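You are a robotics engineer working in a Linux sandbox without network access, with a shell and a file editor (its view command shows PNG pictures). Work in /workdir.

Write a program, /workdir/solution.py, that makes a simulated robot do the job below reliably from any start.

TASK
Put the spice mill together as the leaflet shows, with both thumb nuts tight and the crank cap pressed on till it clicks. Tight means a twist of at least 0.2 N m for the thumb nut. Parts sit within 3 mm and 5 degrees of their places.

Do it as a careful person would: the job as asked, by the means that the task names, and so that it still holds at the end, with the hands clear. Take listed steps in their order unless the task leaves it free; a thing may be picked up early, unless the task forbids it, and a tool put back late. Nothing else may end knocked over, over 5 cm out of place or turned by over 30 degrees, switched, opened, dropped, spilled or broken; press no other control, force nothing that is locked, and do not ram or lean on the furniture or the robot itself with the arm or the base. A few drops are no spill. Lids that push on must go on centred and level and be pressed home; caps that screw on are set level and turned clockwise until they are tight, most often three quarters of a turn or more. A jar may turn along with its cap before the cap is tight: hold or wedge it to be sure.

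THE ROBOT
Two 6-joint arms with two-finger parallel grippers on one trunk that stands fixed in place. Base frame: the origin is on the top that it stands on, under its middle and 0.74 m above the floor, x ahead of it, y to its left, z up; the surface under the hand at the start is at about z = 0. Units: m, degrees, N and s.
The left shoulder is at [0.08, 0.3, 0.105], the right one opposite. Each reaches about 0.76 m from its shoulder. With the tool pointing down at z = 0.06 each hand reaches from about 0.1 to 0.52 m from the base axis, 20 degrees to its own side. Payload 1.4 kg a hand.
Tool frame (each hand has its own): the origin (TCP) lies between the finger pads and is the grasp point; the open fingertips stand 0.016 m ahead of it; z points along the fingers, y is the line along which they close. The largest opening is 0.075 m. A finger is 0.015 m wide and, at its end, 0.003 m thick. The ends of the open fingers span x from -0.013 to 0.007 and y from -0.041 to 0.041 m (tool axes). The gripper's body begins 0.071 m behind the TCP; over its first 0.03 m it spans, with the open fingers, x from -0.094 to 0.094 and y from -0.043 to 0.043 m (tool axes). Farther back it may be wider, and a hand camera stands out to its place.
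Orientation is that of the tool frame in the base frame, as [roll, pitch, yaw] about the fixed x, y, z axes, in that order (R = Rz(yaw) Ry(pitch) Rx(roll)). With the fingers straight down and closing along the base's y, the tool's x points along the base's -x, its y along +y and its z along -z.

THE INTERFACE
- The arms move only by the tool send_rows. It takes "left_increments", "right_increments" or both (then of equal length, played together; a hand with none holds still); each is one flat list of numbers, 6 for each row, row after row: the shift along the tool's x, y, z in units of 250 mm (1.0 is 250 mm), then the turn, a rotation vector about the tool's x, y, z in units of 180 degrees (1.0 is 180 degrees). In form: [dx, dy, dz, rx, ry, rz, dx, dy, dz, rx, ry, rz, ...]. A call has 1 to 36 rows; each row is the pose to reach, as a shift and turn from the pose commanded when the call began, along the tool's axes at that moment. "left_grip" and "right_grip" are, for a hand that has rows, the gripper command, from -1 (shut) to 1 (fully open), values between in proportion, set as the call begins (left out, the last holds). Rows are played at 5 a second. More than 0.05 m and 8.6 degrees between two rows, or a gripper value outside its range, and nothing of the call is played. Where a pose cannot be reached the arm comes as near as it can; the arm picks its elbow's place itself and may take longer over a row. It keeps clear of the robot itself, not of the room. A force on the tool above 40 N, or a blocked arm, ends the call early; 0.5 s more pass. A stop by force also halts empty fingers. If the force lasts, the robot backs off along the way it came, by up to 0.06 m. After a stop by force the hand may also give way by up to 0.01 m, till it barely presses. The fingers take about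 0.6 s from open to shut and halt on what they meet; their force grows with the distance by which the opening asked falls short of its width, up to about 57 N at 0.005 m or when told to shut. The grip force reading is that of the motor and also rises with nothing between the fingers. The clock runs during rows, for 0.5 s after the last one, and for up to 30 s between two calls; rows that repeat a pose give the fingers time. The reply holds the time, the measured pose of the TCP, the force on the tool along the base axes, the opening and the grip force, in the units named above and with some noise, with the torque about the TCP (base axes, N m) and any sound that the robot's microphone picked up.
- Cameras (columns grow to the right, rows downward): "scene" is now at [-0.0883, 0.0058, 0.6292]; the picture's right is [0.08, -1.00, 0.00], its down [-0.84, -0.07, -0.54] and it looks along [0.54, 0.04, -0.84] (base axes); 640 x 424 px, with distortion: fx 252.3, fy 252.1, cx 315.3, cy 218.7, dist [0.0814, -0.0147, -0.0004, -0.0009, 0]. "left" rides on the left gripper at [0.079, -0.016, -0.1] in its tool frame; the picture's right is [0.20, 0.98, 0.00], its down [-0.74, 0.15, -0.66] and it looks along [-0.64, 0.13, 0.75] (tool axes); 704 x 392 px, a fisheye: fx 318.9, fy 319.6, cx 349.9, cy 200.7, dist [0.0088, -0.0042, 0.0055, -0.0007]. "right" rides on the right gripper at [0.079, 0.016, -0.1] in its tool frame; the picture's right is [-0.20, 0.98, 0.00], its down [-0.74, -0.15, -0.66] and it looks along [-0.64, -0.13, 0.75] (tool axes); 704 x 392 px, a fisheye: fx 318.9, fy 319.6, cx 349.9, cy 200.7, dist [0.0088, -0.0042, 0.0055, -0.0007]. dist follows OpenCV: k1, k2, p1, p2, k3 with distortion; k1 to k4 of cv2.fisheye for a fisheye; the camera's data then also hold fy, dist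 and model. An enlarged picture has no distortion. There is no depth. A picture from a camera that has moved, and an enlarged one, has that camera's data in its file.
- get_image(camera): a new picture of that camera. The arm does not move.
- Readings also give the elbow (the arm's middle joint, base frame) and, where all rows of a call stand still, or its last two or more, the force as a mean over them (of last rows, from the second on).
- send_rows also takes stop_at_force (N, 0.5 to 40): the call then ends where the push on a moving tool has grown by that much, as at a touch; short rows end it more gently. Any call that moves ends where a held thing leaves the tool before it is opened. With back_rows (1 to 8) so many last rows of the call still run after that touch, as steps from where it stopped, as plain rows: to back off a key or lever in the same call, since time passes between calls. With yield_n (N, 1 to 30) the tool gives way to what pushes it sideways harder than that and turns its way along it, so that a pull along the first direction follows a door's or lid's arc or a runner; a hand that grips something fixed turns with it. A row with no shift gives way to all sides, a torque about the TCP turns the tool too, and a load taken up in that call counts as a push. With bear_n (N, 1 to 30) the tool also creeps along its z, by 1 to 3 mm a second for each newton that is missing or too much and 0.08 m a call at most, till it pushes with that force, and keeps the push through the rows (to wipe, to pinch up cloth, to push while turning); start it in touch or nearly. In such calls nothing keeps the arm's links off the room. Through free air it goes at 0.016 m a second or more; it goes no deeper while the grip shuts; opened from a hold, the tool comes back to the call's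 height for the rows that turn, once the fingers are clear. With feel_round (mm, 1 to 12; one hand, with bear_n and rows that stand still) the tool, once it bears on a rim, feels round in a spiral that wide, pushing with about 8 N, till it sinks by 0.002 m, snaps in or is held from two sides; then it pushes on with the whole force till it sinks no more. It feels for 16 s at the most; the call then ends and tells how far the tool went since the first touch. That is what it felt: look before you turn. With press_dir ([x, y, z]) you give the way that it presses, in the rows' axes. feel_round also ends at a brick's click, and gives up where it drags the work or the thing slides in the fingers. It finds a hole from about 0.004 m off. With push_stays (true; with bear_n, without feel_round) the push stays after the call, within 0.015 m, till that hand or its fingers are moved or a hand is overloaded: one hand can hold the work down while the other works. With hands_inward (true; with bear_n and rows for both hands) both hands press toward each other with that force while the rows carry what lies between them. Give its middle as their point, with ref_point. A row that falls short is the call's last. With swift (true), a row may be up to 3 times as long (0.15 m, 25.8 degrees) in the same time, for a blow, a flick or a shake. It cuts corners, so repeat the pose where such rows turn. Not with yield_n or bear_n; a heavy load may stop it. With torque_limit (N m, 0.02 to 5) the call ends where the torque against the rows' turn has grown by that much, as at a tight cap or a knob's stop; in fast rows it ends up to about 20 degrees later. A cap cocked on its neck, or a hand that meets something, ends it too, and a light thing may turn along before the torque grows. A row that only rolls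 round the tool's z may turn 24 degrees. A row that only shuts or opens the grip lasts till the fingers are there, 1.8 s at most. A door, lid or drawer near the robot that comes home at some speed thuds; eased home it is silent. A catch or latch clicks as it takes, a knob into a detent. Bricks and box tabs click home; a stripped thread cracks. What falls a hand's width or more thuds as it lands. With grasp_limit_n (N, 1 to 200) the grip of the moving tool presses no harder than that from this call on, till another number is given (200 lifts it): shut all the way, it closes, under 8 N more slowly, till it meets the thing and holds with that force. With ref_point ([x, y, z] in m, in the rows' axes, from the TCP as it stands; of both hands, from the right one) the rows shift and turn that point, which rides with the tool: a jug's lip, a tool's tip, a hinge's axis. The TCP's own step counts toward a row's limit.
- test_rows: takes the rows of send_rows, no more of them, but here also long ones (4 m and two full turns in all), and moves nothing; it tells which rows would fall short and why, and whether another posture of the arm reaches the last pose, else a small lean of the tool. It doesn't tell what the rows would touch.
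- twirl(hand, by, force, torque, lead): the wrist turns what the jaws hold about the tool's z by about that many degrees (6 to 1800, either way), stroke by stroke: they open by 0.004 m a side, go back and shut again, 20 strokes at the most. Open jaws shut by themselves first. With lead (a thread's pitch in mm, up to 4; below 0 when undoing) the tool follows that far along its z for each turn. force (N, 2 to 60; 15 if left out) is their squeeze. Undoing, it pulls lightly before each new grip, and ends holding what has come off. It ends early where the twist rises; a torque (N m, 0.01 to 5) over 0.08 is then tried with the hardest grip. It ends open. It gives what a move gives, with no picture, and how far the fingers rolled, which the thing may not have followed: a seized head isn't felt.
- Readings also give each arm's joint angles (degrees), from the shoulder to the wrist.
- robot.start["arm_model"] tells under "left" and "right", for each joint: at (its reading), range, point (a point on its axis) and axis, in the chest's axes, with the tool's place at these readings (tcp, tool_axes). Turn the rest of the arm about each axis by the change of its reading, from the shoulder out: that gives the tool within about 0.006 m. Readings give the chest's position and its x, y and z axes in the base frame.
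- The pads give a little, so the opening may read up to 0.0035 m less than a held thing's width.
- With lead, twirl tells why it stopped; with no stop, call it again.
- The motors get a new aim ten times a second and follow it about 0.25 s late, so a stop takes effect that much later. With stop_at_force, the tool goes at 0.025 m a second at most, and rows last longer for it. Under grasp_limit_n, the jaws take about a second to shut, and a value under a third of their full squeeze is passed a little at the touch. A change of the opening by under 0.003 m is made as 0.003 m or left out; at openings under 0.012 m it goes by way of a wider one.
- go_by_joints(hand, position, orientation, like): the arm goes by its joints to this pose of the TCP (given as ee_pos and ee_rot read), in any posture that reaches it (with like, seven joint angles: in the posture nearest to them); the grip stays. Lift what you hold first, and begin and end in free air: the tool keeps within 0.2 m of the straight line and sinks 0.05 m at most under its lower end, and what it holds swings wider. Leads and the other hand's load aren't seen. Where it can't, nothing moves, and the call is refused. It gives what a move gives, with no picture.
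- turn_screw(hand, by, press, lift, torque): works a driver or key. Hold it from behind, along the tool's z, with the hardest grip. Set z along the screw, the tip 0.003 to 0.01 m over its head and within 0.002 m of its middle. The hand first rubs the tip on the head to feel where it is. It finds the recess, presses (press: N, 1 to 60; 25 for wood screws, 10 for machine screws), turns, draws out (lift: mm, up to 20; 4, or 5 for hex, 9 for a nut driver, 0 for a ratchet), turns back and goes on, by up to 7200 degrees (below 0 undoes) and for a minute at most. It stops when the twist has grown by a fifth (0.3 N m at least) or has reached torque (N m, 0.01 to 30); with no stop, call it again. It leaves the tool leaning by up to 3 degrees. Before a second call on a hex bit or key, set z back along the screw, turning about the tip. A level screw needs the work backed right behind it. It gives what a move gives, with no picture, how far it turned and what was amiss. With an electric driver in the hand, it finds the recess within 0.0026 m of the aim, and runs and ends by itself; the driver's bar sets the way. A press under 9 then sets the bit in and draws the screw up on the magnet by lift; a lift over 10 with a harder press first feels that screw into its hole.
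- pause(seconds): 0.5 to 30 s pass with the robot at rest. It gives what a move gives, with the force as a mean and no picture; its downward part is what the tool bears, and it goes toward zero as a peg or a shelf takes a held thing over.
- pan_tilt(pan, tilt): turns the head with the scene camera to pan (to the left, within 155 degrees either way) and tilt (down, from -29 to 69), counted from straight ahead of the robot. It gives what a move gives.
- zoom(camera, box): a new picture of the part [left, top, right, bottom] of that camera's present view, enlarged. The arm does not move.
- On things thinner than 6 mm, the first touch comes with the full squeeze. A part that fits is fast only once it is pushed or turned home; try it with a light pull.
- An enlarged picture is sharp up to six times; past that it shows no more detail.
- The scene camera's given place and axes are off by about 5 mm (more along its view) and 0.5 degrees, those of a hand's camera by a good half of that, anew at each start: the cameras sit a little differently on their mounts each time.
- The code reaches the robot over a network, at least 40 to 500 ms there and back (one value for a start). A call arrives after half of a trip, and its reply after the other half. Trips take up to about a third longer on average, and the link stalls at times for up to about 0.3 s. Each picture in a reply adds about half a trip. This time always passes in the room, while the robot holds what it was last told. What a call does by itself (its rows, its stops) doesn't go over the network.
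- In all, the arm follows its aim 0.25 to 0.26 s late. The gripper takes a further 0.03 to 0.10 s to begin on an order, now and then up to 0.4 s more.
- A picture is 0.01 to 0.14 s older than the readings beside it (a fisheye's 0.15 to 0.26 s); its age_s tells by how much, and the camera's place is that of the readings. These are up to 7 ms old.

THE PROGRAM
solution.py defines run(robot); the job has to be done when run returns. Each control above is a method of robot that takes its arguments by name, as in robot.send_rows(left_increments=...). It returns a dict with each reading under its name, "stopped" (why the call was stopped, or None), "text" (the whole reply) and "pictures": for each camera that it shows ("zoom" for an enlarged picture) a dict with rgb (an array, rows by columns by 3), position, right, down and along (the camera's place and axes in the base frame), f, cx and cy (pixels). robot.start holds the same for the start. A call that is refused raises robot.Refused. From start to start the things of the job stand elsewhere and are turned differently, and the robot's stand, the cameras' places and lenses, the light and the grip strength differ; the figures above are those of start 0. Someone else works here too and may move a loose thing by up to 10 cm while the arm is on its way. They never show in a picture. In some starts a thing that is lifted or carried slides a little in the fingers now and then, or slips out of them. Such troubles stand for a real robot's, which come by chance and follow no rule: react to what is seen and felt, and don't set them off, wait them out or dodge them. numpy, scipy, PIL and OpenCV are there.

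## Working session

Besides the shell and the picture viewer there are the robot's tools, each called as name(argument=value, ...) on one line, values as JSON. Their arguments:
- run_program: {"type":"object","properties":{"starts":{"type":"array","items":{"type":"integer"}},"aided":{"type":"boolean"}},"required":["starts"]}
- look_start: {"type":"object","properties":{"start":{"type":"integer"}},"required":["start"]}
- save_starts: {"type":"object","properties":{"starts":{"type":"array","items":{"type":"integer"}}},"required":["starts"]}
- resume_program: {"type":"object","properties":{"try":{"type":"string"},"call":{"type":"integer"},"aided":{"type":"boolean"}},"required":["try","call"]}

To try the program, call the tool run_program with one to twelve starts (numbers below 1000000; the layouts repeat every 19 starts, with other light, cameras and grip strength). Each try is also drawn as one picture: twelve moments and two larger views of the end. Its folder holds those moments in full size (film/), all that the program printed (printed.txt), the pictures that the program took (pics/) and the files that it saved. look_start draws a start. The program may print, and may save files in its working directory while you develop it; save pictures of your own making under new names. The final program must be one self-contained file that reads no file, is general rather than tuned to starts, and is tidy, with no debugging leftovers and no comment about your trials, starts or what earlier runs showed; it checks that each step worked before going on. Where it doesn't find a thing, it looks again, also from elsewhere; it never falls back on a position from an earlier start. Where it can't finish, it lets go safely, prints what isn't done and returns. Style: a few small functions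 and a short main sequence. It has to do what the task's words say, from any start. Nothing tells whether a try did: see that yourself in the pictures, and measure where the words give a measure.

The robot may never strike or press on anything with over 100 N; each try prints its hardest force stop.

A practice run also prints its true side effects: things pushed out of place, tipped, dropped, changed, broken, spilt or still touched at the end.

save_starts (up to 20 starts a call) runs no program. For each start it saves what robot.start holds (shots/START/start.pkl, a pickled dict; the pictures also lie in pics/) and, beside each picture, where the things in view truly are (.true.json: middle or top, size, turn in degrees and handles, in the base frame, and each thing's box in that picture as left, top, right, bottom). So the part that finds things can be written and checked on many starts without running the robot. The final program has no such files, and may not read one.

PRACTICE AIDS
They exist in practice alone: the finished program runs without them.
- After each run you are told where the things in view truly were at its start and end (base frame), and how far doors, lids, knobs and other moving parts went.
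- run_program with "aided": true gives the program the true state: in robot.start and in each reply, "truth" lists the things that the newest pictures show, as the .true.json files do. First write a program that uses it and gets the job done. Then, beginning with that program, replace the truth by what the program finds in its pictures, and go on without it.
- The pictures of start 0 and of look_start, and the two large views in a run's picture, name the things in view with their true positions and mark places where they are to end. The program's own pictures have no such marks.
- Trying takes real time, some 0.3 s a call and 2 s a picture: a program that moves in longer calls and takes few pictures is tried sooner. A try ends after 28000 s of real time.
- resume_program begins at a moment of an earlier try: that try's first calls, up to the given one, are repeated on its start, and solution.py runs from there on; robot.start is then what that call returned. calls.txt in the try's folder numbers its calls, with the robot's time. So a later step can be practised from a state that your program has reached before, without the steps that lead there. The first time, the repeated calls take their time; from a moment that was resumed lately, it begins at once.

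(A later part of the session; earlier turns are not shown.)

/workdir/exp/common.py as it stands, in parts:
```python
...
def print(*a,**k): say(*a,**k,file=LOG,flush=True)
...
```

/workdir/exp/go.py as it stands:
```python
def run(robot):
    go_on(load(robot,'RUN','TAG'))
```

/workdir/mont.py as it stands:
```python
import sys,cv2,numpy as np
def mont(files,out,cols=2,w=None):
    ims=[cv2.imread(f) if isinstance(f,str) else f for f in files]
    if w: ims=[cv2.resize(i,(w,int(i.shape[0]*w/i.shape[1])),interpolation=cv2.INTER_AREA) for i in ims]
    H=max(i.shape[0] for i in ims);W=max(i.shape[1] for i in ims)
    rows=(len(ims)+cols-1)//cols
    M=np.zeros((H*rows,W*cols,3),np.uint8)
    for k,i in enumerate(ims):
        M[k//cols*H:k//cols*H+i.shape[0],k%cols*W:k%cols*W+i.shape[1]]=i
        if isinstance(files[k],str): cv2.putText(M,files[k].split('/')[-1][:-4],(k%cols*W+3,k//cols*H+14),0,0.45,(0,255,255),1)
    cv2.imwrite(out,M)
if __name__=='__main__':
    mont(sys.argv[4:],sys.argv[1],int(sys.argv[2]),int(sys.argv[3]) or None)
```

```bash
cd /workdir && for s in 5 17; do echo == $s; grep -v "^  check\|BIAS\|ribs\|turned" runs/047_start$s/log.txt | sed 's/  */ /g; s/\[ /[/g; s/ \]/]/g' | cut -c1-140 | grep -B7 -A4 "Mishap" | head -90; done
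```

```text
== 5
 poke -20 [-21.78 0.06 2.58 -0.23 0.08 -0.42] [-4.4 3.1 1.3]
 poke 0 [-12.5 1.92 4.01 0.05 2.17 -0.79] [-7.3 4.2 2.6]
 poke 12 [-11.13 3. 5.03 0.89 4.85 -1.4] [-9.3 2.1 3.6]
 poke -30 [-29.44 0.45 0.18 0.16 -0.4 -0.03] [2. -3.8 0.6]
 sight 0.74 [1.22 -0.08 -0.69 0.14 0.37 0.04] #42
 spot drawer 0.87 [-4.32 -0.56 -0.76 -0.09 -0.19 0.14] #43
 confirm drawer True [-4.32 -0.56 -0.76 -0.09 -0.19 0.14]
Mishap: the drawer is not on its seat.
 sight 0.81 [1.55 0.02 0.11 -0.46 -0.17 -0.15] #44
 poke -40 [-39.43 -2.44 2.21 -0.2 -0.38 0.05] [-2.2 -3.7 -0.2]
 poke -20 [-19.7 -0.84 0.51 -0.13 -0.1 0.24] [-2.8 -3.9 -0.8]
 poke 0 [-7.78 0.58 1.26 -0.03 0.86 0.54] [-4.7 -4.6 0.4]
 poke 12 [-7.68 -0.7 2.61 -0.33 2.7 1.27] [-9.2 -3. 1.6]
 poke -30 [-30.22 -1.6 0.83 0.05 -0.07 0.18] [0.9 2.7 0.]
 sight 0.75 [1.75 -0.39 -0.59 -0.53 0.13 -0.32] #45
 spot drawer 0.86 [-2.94 -0.09 1.35 -0.08 0.96 -0.09] #46
 confirm drawer True [-2.94 -0.09 1.35 -0.08 0.96 -0.09]
Mishap: the drawer is not on its seat.
 sight 0.78 [0.69 0.78 0.54 0.67 0.78 -0.03] #47
 poke -40 [-39.47 -0.4 0.43 -0.12 -0.12 0.19] [-2.4 4.4 -1.]
 poke -20 [-17.7 2.41 -2.13 0.59 -0.01 0.21] [-2.7 3.8 -1.9]
 poke 0 [-7.88 0.85 -0.35 0.44 1.21 0.02] [-6.5 3.7 0.1]
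--
 confirm spindle True [-0.37 -0.26 0.76 -0.14 -0.21 1.5]
CHECKPOINT 2 231 t 367.7
plan hopper 2.5 right0 32 -90
 spot hopper 0.87 [-4. 2.85 -2. -0.05 -0.22 0.04] #71
 spot hopper 0.88 [-0.63 0.71 0.71 0.13 0.04 -0.13] #72
 hold hopper 20.5 53.5N 0.86 [-0.57 -0.05 0.32 -0.02 0.15 0.17] [12.51 -0.14 33.35] #73
 STOP 248 stopped in row 7 (right hand): the held thing left the tool; the commanded pose is now the measured one
Mishap: the right arm was stopped (stopped in row 7 (right hand): the held thing left the tool; the commanded pose is now the measured one).
 patch [0.52 -0.08] 2477 hopper #74
plan hopper 2.2 right0 32 -90
 spot hopper 0.89 [-1.35 3.62 0.78 -0.06 -0.53 -0.09] #75
 spot hopper 0.87 [-3.14 0.31 -3.3 0.07 0.45 0.09] #76
--
 confirm crank True [1.26 -0.73 -0.5 5.38 1.52 2.87]
TRUTH burr spindle [10.84 -6.77 107.] -147.0 0 [0.052, 0.162]
TRUTH mill crank [12.22 -43.8 155.] -87.0 6 [0.134, 0.176]
CHECKPOINT 6 906 t 1398.6
plan crank cap 5.1 left0 16 -60
 spot crank cap 0.93 [-4.43 -0.7 -1.13 0.23 1.3 -0.11] #132
 spot crank cap 0.91 [0.88 -0.37 -0.52 0.42 0.16 -0.1] #133
Mishap: the crank cap is not in the fingers.
 patch [0.05 0.57] 772 None #134
 patch [0.02 -0.53] 251 None #135
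 patch [0.24 0.37] 104 crank cap #136
plan crank cap 5.1 left0 16 105
== 17
 confirm hopper True [0.6 0.18 0.78 0.18 -0.04 0.56]
CHECKPOINT 3 312 t 563.9
plan thumb nut -0.1 left0 32 60
relay 3.3 left thumb nut 0 40 [0.25 -0.03] -105
 spot thumb nut 0.81 [1.34 -1.3 0.68 -0.3 -0.47 -1.77] #90
 spot thumb nut 0.84 [-0.24 0.1 -0.16 0.09 -0.05 0.23] #91
 STOP 325 stopped in row 9 (left hand): the held thing left the tool; the commanded pose is now the measured one
Mishap: the left arm was stopped (stopped in row 9 (left hand): the held thing left the tool; the commanded pose is now the measured one).
 patch [0.53 0.2] 185 thumb nut #92
plan thumb nut 4.2 left0 0 -90
route margin -8.696980401873589
 spot thumb nut 0.75 [-1.39 -1.04 1.36 0.2 -0.52 -0.49] #93
--
TRUTH burr spindle [5.65 5.73 107.] -152.0 0 [0.052, 0.162]
TRUTH mill crank [6.08 -31.27 156.] -92.0 8 [0.133, 0.178]
CHECKPOINT 6 696 t 1221.4
plan crank cap -2.7 left0 32 -105
relay 1.4 left crank cap 0 0 [0.13 0.] -90
 spot crank cap 0.88 [-0.94 -0.72 0.02 -0.1 0.22 -0.49] #129
 spot crank cap 0.18 [0.39 -2.91 0.55 0.12 0.03 -0.01] #130
Mishap: the crank cap is not where it was.
 patch [0.01 0.52] 74 None #131
 patch [0.28 0.26] 134 None #132
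 patch [0.68 0.41] 47 None #133
Mishap: the crank cap is not to be found.
Mishap: the crank cap is not to be found.
 patch [0.67 0.41] 66 None #134
Mishap: the crank cap is not to be found.
Not fitted: crank cap.
TRUTH mill drawer [-28.34 4.33 29.] -90.0 0 [0.01, 0.049]
TRUTH ring burr [6.65 5.74 73.] -90.0 0 [0.06, 0.086]
TRUTH burr spindle [5.65 5.73 107.] -152.0 0 [0.052, 0.162]
```

```bash
cd /workdir && rm -f tmp/a.png; A=runs/047_start17; B=runs/047_start0; C=runs/047_start5; python3 mont.py tmp/a.png 4 380 $A/d129_spot.jpg $A/d130_spot.jpg $B/d100_spot.jpg $B/d102_spot.jpg $C/d043_spot.jpg $C/d046_spot.jpg $C/d045_sight.jpg $B/d101_patch.jpg; for s in 1 5 6 7 17; do echo $s; grep "confirm drawer\|confirm crank" runs/047_start$s/log.txt; tail -9 runs/047_start$s/log.txt | grep "crank\|spindle"; done; grep -B3 -A3 "nut is not in" runs/047_start5/log.txt | cut -c1-150; grep -B12 -A8 "crank is not on" runs/047_start7/log.txt | cut -c1-150
```

```text
1
  confirm drawer True [-0.45 -0.86  1.4   0.03 -1.04  0.16]
  confirm crank True [-0.34 -1.38 -0.    5.88 -1.22 -0.36]
TRUTH burr spindle [ -6.09  -6.02 107.  ] -150.0 0 [0.052, 0.162]
TRUTH mill crank [ -7.   -43.01 157.  ] -90.0 2 [0.139, 0.176]
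TRUTH crank cap [ -6.12  -7.02 163.  ] 180.0 0 [0.153, 0.172]
5
  confirm drawer True [-4.32 -0.56 -0.76 -0.09 -0.19  0.14]
  confirm drawer True [-2.94 -0.09  1.35 -0.08  0.96 -0.09]
  confirm drawer True [-0.56 -0.42  0.2  -0.15  0.17  0.11]
  confirm crank True [ 1.26 -0.73 -0.5   5.38  1.52  2.87]
TRUTH burr spindle [ 10.84  -6.77 107.  ] -145.0 1 [0.052, 0.162]
TRUTH mill crank [ 12.24 -42.8  157.  ] -86.0 3 [0.139, 0.176]
TRUTH crank cap [ 10.84  -6.77 163.  ] 50.0 1 [0.153, 0.172]
6
  confirm drawer True [ 1.73  1.25  0.34  0.06 -0.62  0.58]
  confirm crank True [-0.25 -0.87  0.68  6.52 -0.02 -1.75]
TRUTH burr spindle [-10.94  -5.15 107.  ] -152.0 1 [0.052, 0.162]
TRUTH mill crank [-13.04 -42.14 157.  ] -92.0 3 [0.139, 0.176]
TRUTH crank cap [-10.95  -6.15 163.  ] 41.0 1 [0.153, 0.172]
7
  confirm drawer True [-6.49  8.    0.83 -1.02 -1.12 -0.09]
  confirm drawer True [0.41 1.21 0.49 0.3  0.03 0.42]
  confirm crank True [ 1.13 -2.23  1.22  4.68 -4.32 -0.89]
  confirm crank True [-0.68 -0.02 -0.25  5.29 -3.82 -0.62]
TRUTH burr spindle [ -6.14  -6.78 107.  ] -76.0 1 [0.052, 0.162]
TRUTH mill crank [ -6.25 -43.55 157.  ] -136.0 2 [0.139, 0.176]
TRUTH crank cap [ -5.43  -7.49 163.  ] 3.0 1 [0.153, 0.172]
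17
  confirm drawer True [-0.37 -0.97 -1.48  0.24  0.39  0.11]
  confirm crank True [ 0.83  0.21  0.8   7.09  2.63 -1.71]
Not fitted: crank cap.
TRUTH burr spindle [  5.65   5.73 107.  ] -152.0 0 [0.052, 0.162]
TRUTH mill crank [  6.08 -31.27 156.  ] -92.0 8 [0.133, 0.178]
TRUTH crank cap [118.91 -15.96   9.  ] -8.0 0 [0.0, 0.018]
  sight 0.74 [-3.18  3.27 -3.02  0.2  -0.41  0.52] #95
  sight 0.81 [-1.76  1.68  1.33  0.32 -0.39  0.2 ] #96
  sight 0.66 [ 3.65  1.92 -0.42  0.29 -0.42  0.37] #97
    ribs 0.83 [-1.58 -1.31  8.25] 0.0Mishap: the thumb nut is not in the fingers.
  check block shown 1.00 share 0.72
  check thumb nut shown 1.00 share 0.82
  check crank shown 1.00 share 0.84
  align [ 0.08  0.56  1.33 -0.88 -0.32 -0.86]
  sight 0.84 [-0.07 -0.43  0.02  0.67  0.05  0.54] #106
  align [ 0.01  0.42  1.12 -0.92 -0.23 -0.59]
   dip (0, 0) [ 0.34 -0.8  -3.48  1.45  1.34  0.65] [-1.7  0.9 -0.4]
   advance 11.2 [ 0.76 -0.76 10.53  0.05 -0.06 -0.46] [ 4.5 -2.7  2.4]
   advance 4.5 [ 0.56 -1.12  3.42 -0.03  0.08 -0.25] [ 4.  -1.1  1.7]
   advance 0.0 [ 1.32 -1.25  1.2  -0.22 -0.41 -0.22] [ 4.4 -1.9  3.5]
   advance 0.0 [ 0.69 -1.23  0.88 -0.26 -0.3  -0.05] [ 1.3 -0.6  3.6]
  sight 0.89 [ 0.19 -1.43  0.39  0.3   0.26  0.46] #107
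  spot crank 0.75 [ 1.13 -2.23  1.22  4.68 -4.32 -0.89] #108
  confirm crank True [ 1.13 -2.23  1.22  4.68 -4.32 -0.89]
  BIAS seat crank 0.75 along 1.56 of 141 [-0.34 -3.02 -2.77] in tool [ 33.01 -16.64  32.48]
Mishap: the crank is not on its seat.
  check block shown 1.00 share 0.94
  check crank cap shown 0.99 share 0.98
plan crank 0.2 left-3 32 150
  spot crank 0.73 [ 1.81  1.42 -1.18 -0.14 -0.16 -0.21] #109
  spot crank 0.71 [ 0.15 -0.61  0.01  0.34  0.14  0.05] #110
  hold crank 17.1 55.5N 0.71 [-0.09  1.35 -0.62  0.18  0.23 -0.37] [ 23.72 -17.85 -13.69] #111
  sight 0.84 [-1.12 -0.78  0.62  0.11 -0.09  0.07] #112
  hex [0.3  0.28 0.37 0.45 0.49 0.49 0.5  0.35 0.35 0.34] [ 0.47  0.57 -0.19  0.    0.   -0.98] #113
```

View /workdir/tmp/a.png

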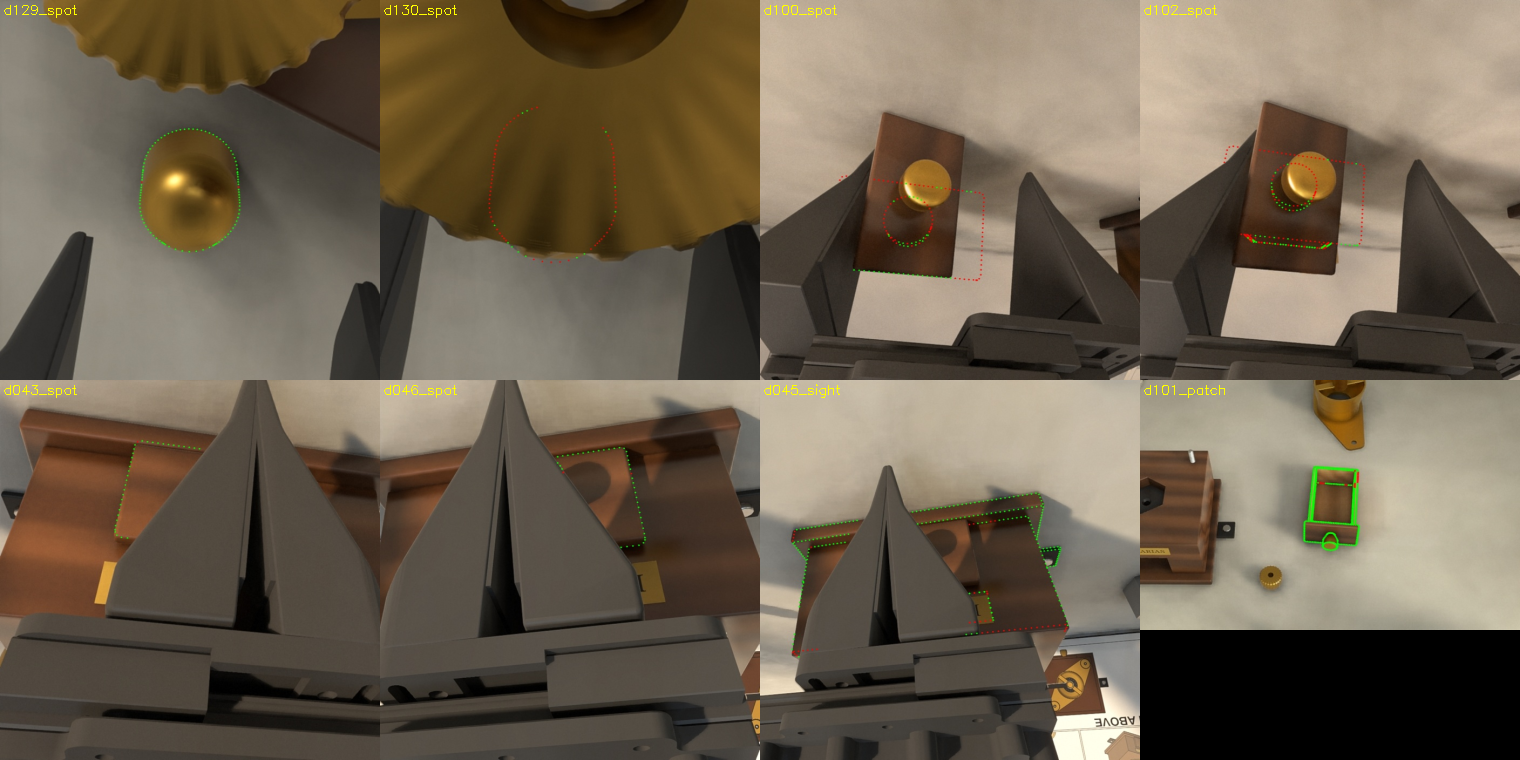

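```bash
cd /workdir && rm -f tmp/a.png; C=runs/047_start5; ls $C/pics | grep png | awk -F_ '$1>=360 && $1<=372' | tr '\n' ' '; python3 mont.py tmp/a.png 4 380 $(ls $C/pics/*.png | awk -F'[/_]' '$5>=358 && $5<=372') $C/d133_spot.jpg $(ls $C/pics/*.png | awk -F'[/_]' '$5>=914 && $5<=926'); sed -n 364,373p $C/calls.txt; grep -h "  hex" runs/047*/log.txt | cut -c1-120; sed -n 915,923p $C/calls.txt
```

```text
362_zoom.png 364_zoom.png 365_zoom.png 364 569.8 s send_rows
365 569.9 s zoom
366 576.7 s send_rows
367 576.8 s zoom
368 578.7 s send_rows
369 580.0 s send_rows
370 581.2 s send_rows
371 581.3 s zoom
372 585.1 s send_rows
373 585.2 s get_image
  hex [0.4  0.4  0.41 0.42 0.74 0.74 0.74 0.74 0.48 0.39] [ 0.12  0.85 -0.25 -0.   -0.    1.24] #109
  hex [0.72 0.39 0.38 0.42 0.44 0.44 0.72 0.72 0.73 0.73] [ 0.07 -0.36 -0.16 -0.    0.   14.55] #121
  hex [0.69 0.37 0.36 0.38 0.4  0.4  0.39 0.69 0.69 0.69] [  0.67  -0.22  -0.27  -0.     0.   -42.44] #124
  hex [0.43 0.44 0.45 0.42 0.63 0.63 0.63 0.63 0.34 0.32] [ 0.26 -0.21 -0.34  0.    0.   -2.32] #109
  hex [0.34 0.34 0.34 0.33 0.32 0.38 0.44 0.55 0.56 0.54] [-1.86  1.57 -0.3  -0.   -0.   15.02] #102
  hex [0.3  0.28 0.37 0.45 0.49 0.49 0.5  0.35 0.35 0.34] [ 0.47  0.57 -0.19  0.    0.   -0.98] #113
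915 1416.8 s send_rows
916 1418.0 s send_rows
917 1419.2 s send_rows
918 1420.5 s send_rows
919 1421.7 s send_rows
920 1423.0 s send_rows
921 1425.6 s send_rows
922 1426.7 s send_rows
923 1427.9 s send_rows
```

View /workdir/tmp/a.png

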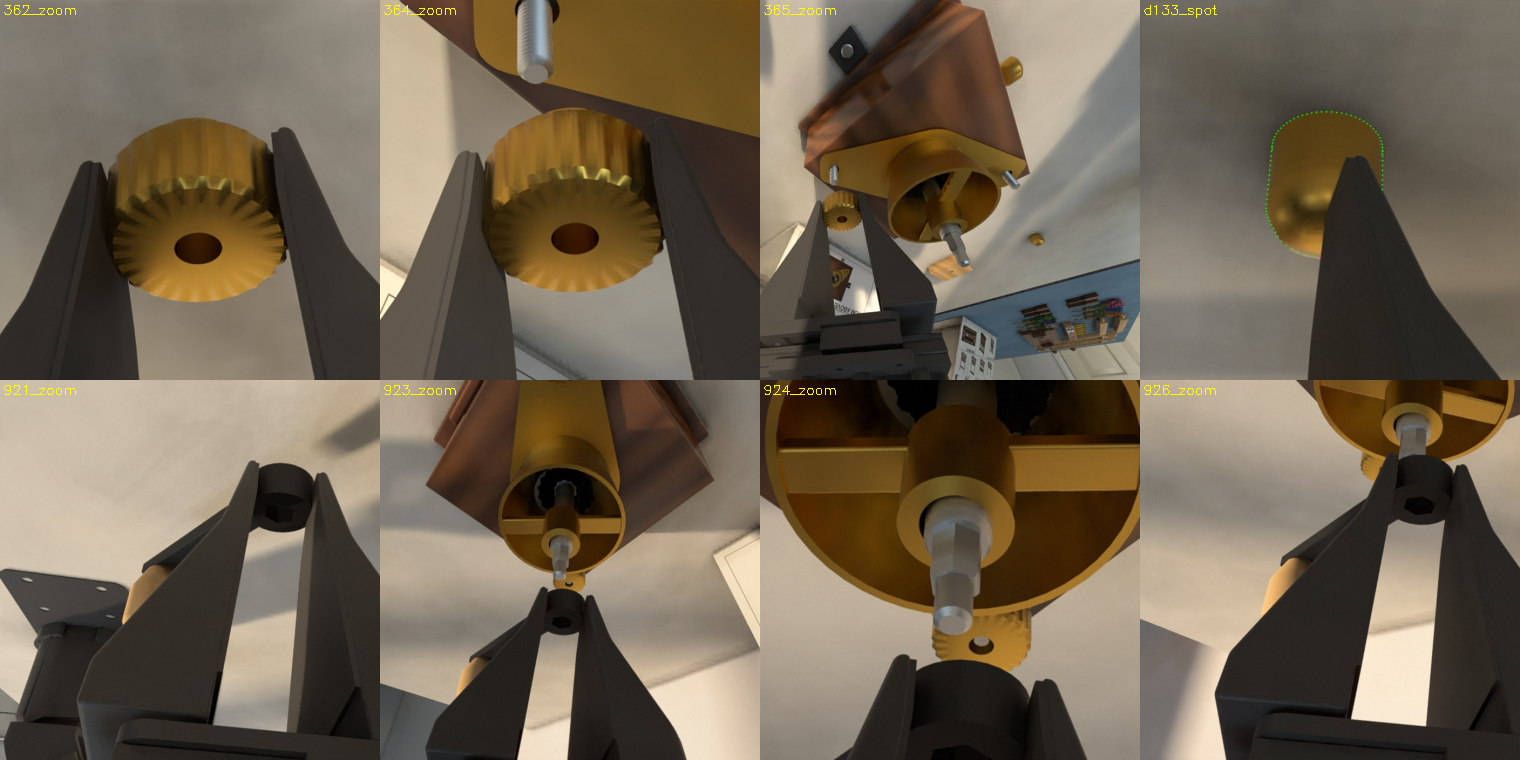

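```bash
cd /workdir && cat > tmp/pc.py <<'EOF'
import sys,glob
run=glob.glob(f'/workdir/runs/{sys.argv[1]}*')[0]; a,b=int(sys.argv[2]),int(sys.argv[3])
calls=[int(l.split()[0]) for l in open(run+'/calls.txt') if l.split()[-1]=='zoom']
z=sorted(glob.glob(run+'/pics/*_zoom.png'),key=lambda f:int(f.split('/')[-1].split('_')[0]))
if len(z)!=len(calls): print('mismatch',len(z),len(calls),file=sys.stderr)
print(*[f for c,f in zip(calls,z) if a<=c<=b])
EOF
rm -f tmp/a.png; python3 mont.py tmp/a.png 4 380 $(python3 tmp/pc.py 047_start5 360 372); grep -n "" runs/047_start5/lag.txt | awk '/right/' | grep -n "grip" | sed -n 1,0p; sed -n 355,372p runs/047_start5/calls.txt | tr '\n' ';'
```

```text
355 550.8 s send_rows;356 552.1 s send_rows;357 553.8 s send_rows;358 554.8 s send_rows;359 556.0 s send_rows;360 558.3 s send_rows;361 561.9 s send_rows;362 566.4 s send_rows;363 566.5 s zoom;364 569.8 s send_rows;365 569.9 s zoom;366 576.7 s send_rows;367 576.8 s zoom;368 578.7 s send_rows;369 580.0 s send_rows;370 581.2 s send_rows;371 581.3 s zoom;372 585.1 s send_rows;
```

View /workdir/tmp/a.png

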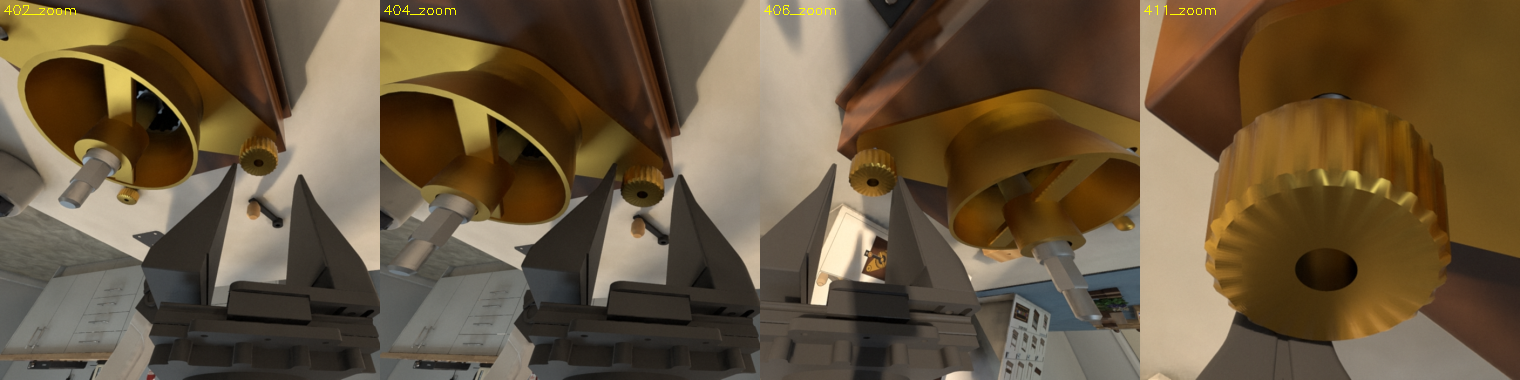

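```bash
cd /workdir && wc -l src/*.py exp/common.py && cat mk.sh res.sh ed.py && cat exp/common.py
```

```text
   21 src/a_head.py
   37 src/b_geo.py
   51 src/c_kin.py
   95 src/d_shape.py
  119 src/e_parts.py
  133 src/f_view.py
   63 src/fa_survey.py
  189 src/g_arm.py
  126 src/h_plan.py
  183 src/i_bench.py
  229 src/j_handle.py
  259 src/k_steps.py
   83 exp/common.py
 1588 total
#!/bin/bash
cd /workdir
export LC_ALL=C
cat src/[a-z]*_*.py exp/common.py "$@" > /workdir/solution.py
#!/bin/bash
cd /workdir; sed "s/RUN/$1/; s/TAG/$2/" exp/go.py > tmp/go.py; ./mk.sh tmp/go.py; grep "CHECKPOINT $2 " runs/$1*/log.txt
def sub(f,a,b):
    f='/workdir/'+f if '/' in f else __import__('glob').glob(f'/workdir/src/{f}_*.py')[0]
    s=open(f).read(); assert s.count(a)==1,(f,a,s.count(a)); open(f,'w').write(s.replace(a,b))
def cut(f,a,b,new):
    f=__import__('glob').glob(f'/workdir/src/{f}_*.py')[0]
    s=open(f).read(); assert s.count(a)==1,(f,a,s.count(a)); i=s.index(a); j=s.index(b,i+1) if b else len(s); open(f,'w').write(s[:i]+new+s[j:])


import pickle,time
DEBUG=1
TRIES=4
np.set_printoptions(precision=2,suppress=True,linewidth=200)
SN=[0]
say=print
LOG=open('log.txt','w')
def print(*a,**k): say(*a,**k,file=LOG,flush=True)
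def snap(v,items,tag):
    im=v.rgb[...,::-1].copy()
    for shape,T,others in items:
        p,uv,n=v.edges(shape,T,others,most=1500)
        if len(uv):
            o,t=v.match(uv,n,1.5)
            for u,tt in zip(uv,t): cv2.circle(im,tuple(int(x) for x in u*16),14,(0,255,0) if tt>.3 else (0,0,255),-1,cv2.LINE_AA,4)
    SN[0]+=1; cv2.imwrite(f'd{SN[0]:03d}_{tag}.jpg',im); return f'#{SN[0]}'
NAME={'mill drawer':0,'ring burr':1,'burr spindle':2,'brass hopper':3,'thumb nut':4,'mill crank':6,'crank cap':7}
def tpose(t):
    n=t['name']; c=t['centre']; T=pose((c[0],c[1],max(t['foot_top_z'][0],0)),z=t['yaw'])
    if n=='mill drawer': return T@pose(z=90)@pose((-0.034,0,0))
    if n in('ring burr',): return T@pose(z=90)
    if n=='burr spindle': return T@pose(z=90)
    if n=='mill crank': return T@pose((-0.0355,0,0))
    if n=='leaflet': return T@pose(z=90)@pose((-0.096,0,0))
    return T
def show_truth(b,*names):
    r=b.robot.get_image(camera='scene')
    for t in r.get('truth',[]):
        if t['name'] in names: print('TRUTH',t['name'],apply(inv(b.mill.T),t['centre'])*1000,t['yaw'],t.get('tilt'),t['foot_top_z'])
def report(b):
    for t in (b.mill,b.block,b.leaflet,*b.parts):
        if t.T is None: print('  ',t.name,'MISSING'); continue
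        near=[x for x in b.robot.truth.values() if t.name.split()[-1] in x['name'] and t.name!='mill' and (t.name!='crank' or 'cap' not in x['name'])]
        x=min(near,key=lambda x:norm(tpose(x)[:2,3]-t.T[:2,3])) if near else None
        print('  ',t.name,t.T[:3,3]*1000,round(heading(t.T)),apart(tpose(x),t.T,(0,0,0)) if x else '')
class Tap:
    def __init__(s,robot,n=0): s.r=robot; s.n=n; s.start=robot.start; s.Refused=robot.Refused; s.truth={}; s.t=0
    def __getattr__(s,k):
        f=getattr(s.r,k)
        def g(**kw):
            s.n+=1; r=f(**kw); s.last=r; s.t=r.get('time',s.t)
            for x in r.get('truth',[]): s.truth[x['name']+(str(np.round(x['centre'],2)) if x['name']=='thumb nut' else '')]=x
            t=r['text']
            if r.get('stopped'): print('   STOP',s.n,r['stopped'])
            for l in t.split('\n'):
                if not l.startswith(('time','left_','right_','chest','head pan','taken','stops so far','left joints allow','right joints allow')) and l!=r.get('stopped') and 'f, cx and cy' not in l: print('   NOTE',s.n,k,l[:300],{x:r[x] for x in r if not x.startswith(('time','left_','right_','chest','head','text','stopped','pictures','truth','left joints','right joints'))})
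            return r
        return g
def save(b,tag):
    st=dict(n=b.robot.n,things=[{k:v for k,v in vars(t).items() if k in('T','fitted')} for t in (b.mill,b.block,b.leaflet,*b.parts)],
      arms=[{k:(b.parts.index(v) if k=='part' and v else v.data if k=='lens' else {} if k=='reply' else v) for k,v in vars(a).items() if k!='robot'} for a in b.arms],
      rest={k:v for k,v in vars(b).items() if isinstance(v,(np.ndarray,int,float,bool))})
    pickle.dump(st,open(f'ck_{tag}.pkl','wb')); print('CHECKPOINT',tag,b.robot.n,'t',b.robot.t)
def load(robot,run,tag):
    import glob
    st=pickle.load(open(glob.glob(f'/workdir/runs/{run}*/ck_{tag}.pkl')[0],'rb'))
    global Arm
    keep=Arm; Arm=lambda *a:None
    b=Bench(Tap(robot,st['n'])); Arm=keep; vars(b).update(st['rest'])
    for t,d in zip((b.mill,b.block,b.leaflet,*b.parts),st['things']): vars(t).update(d)
    b.arms=[]
    for d in st['arms']:
        a=Arm.__new__(Arm); a.sounds=''; a.width=0; a.mishaps=[]; vars(a).update(d); a.robot=b.robot; a.lens=View(d['lens'],a.mount); a.part=None if d['part'] is None else b.parts[d['part']]; b.arms.append(a)
    return b

LAG=open('lag.txt','w')
def laglog(a,before,aims):
    import sys
    say(sys._getframe(2).f_code.co_name,a.side,a.part.name.replace(' ','_') if a.part else '-',*np.r_[before,a.motors,a.aim-a.offset,a.force].round(2),file=LAG,flush=True)

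def bias(b,arm,part,tag,T0=None):
    T0=part.T if T0 is None else T0
    v=arm.look(apply(part.T,part.shape.middle),part.shape.radius+4*MM)
    T,s=v.locate(part.shape,part.T,(6,6,6,1,1,1),others=b.blinds(part,arm))
    m0,m=apply(T0,part.shape.middle),apply(T,part.shape.middle); ray=unit(m0-v.eye)
    print(f'  BIAS {tag} {part.name} {s:.2f} along {(m-m0)@ray/MM:.2f} of {norm(m0-v.eye)/MM:.0f}',(m-m0)/MM,'in tool',apply(inv(arm.T),m)/MM)

def nut_truth(b,arm,nut):
    arm.look(apply(nut.T,nut.shape.middle),0.03)
    ts=[t for t in b.robot.last.get('truth',[]) if t['name']=='thumb nut' and norm(np.array(t['centre'])-nut.T[:3,3])<0.04]
    return ts and (ts[0]['centre'][2],ts[0]['yaw'],ts[0].get('tilt'))
```

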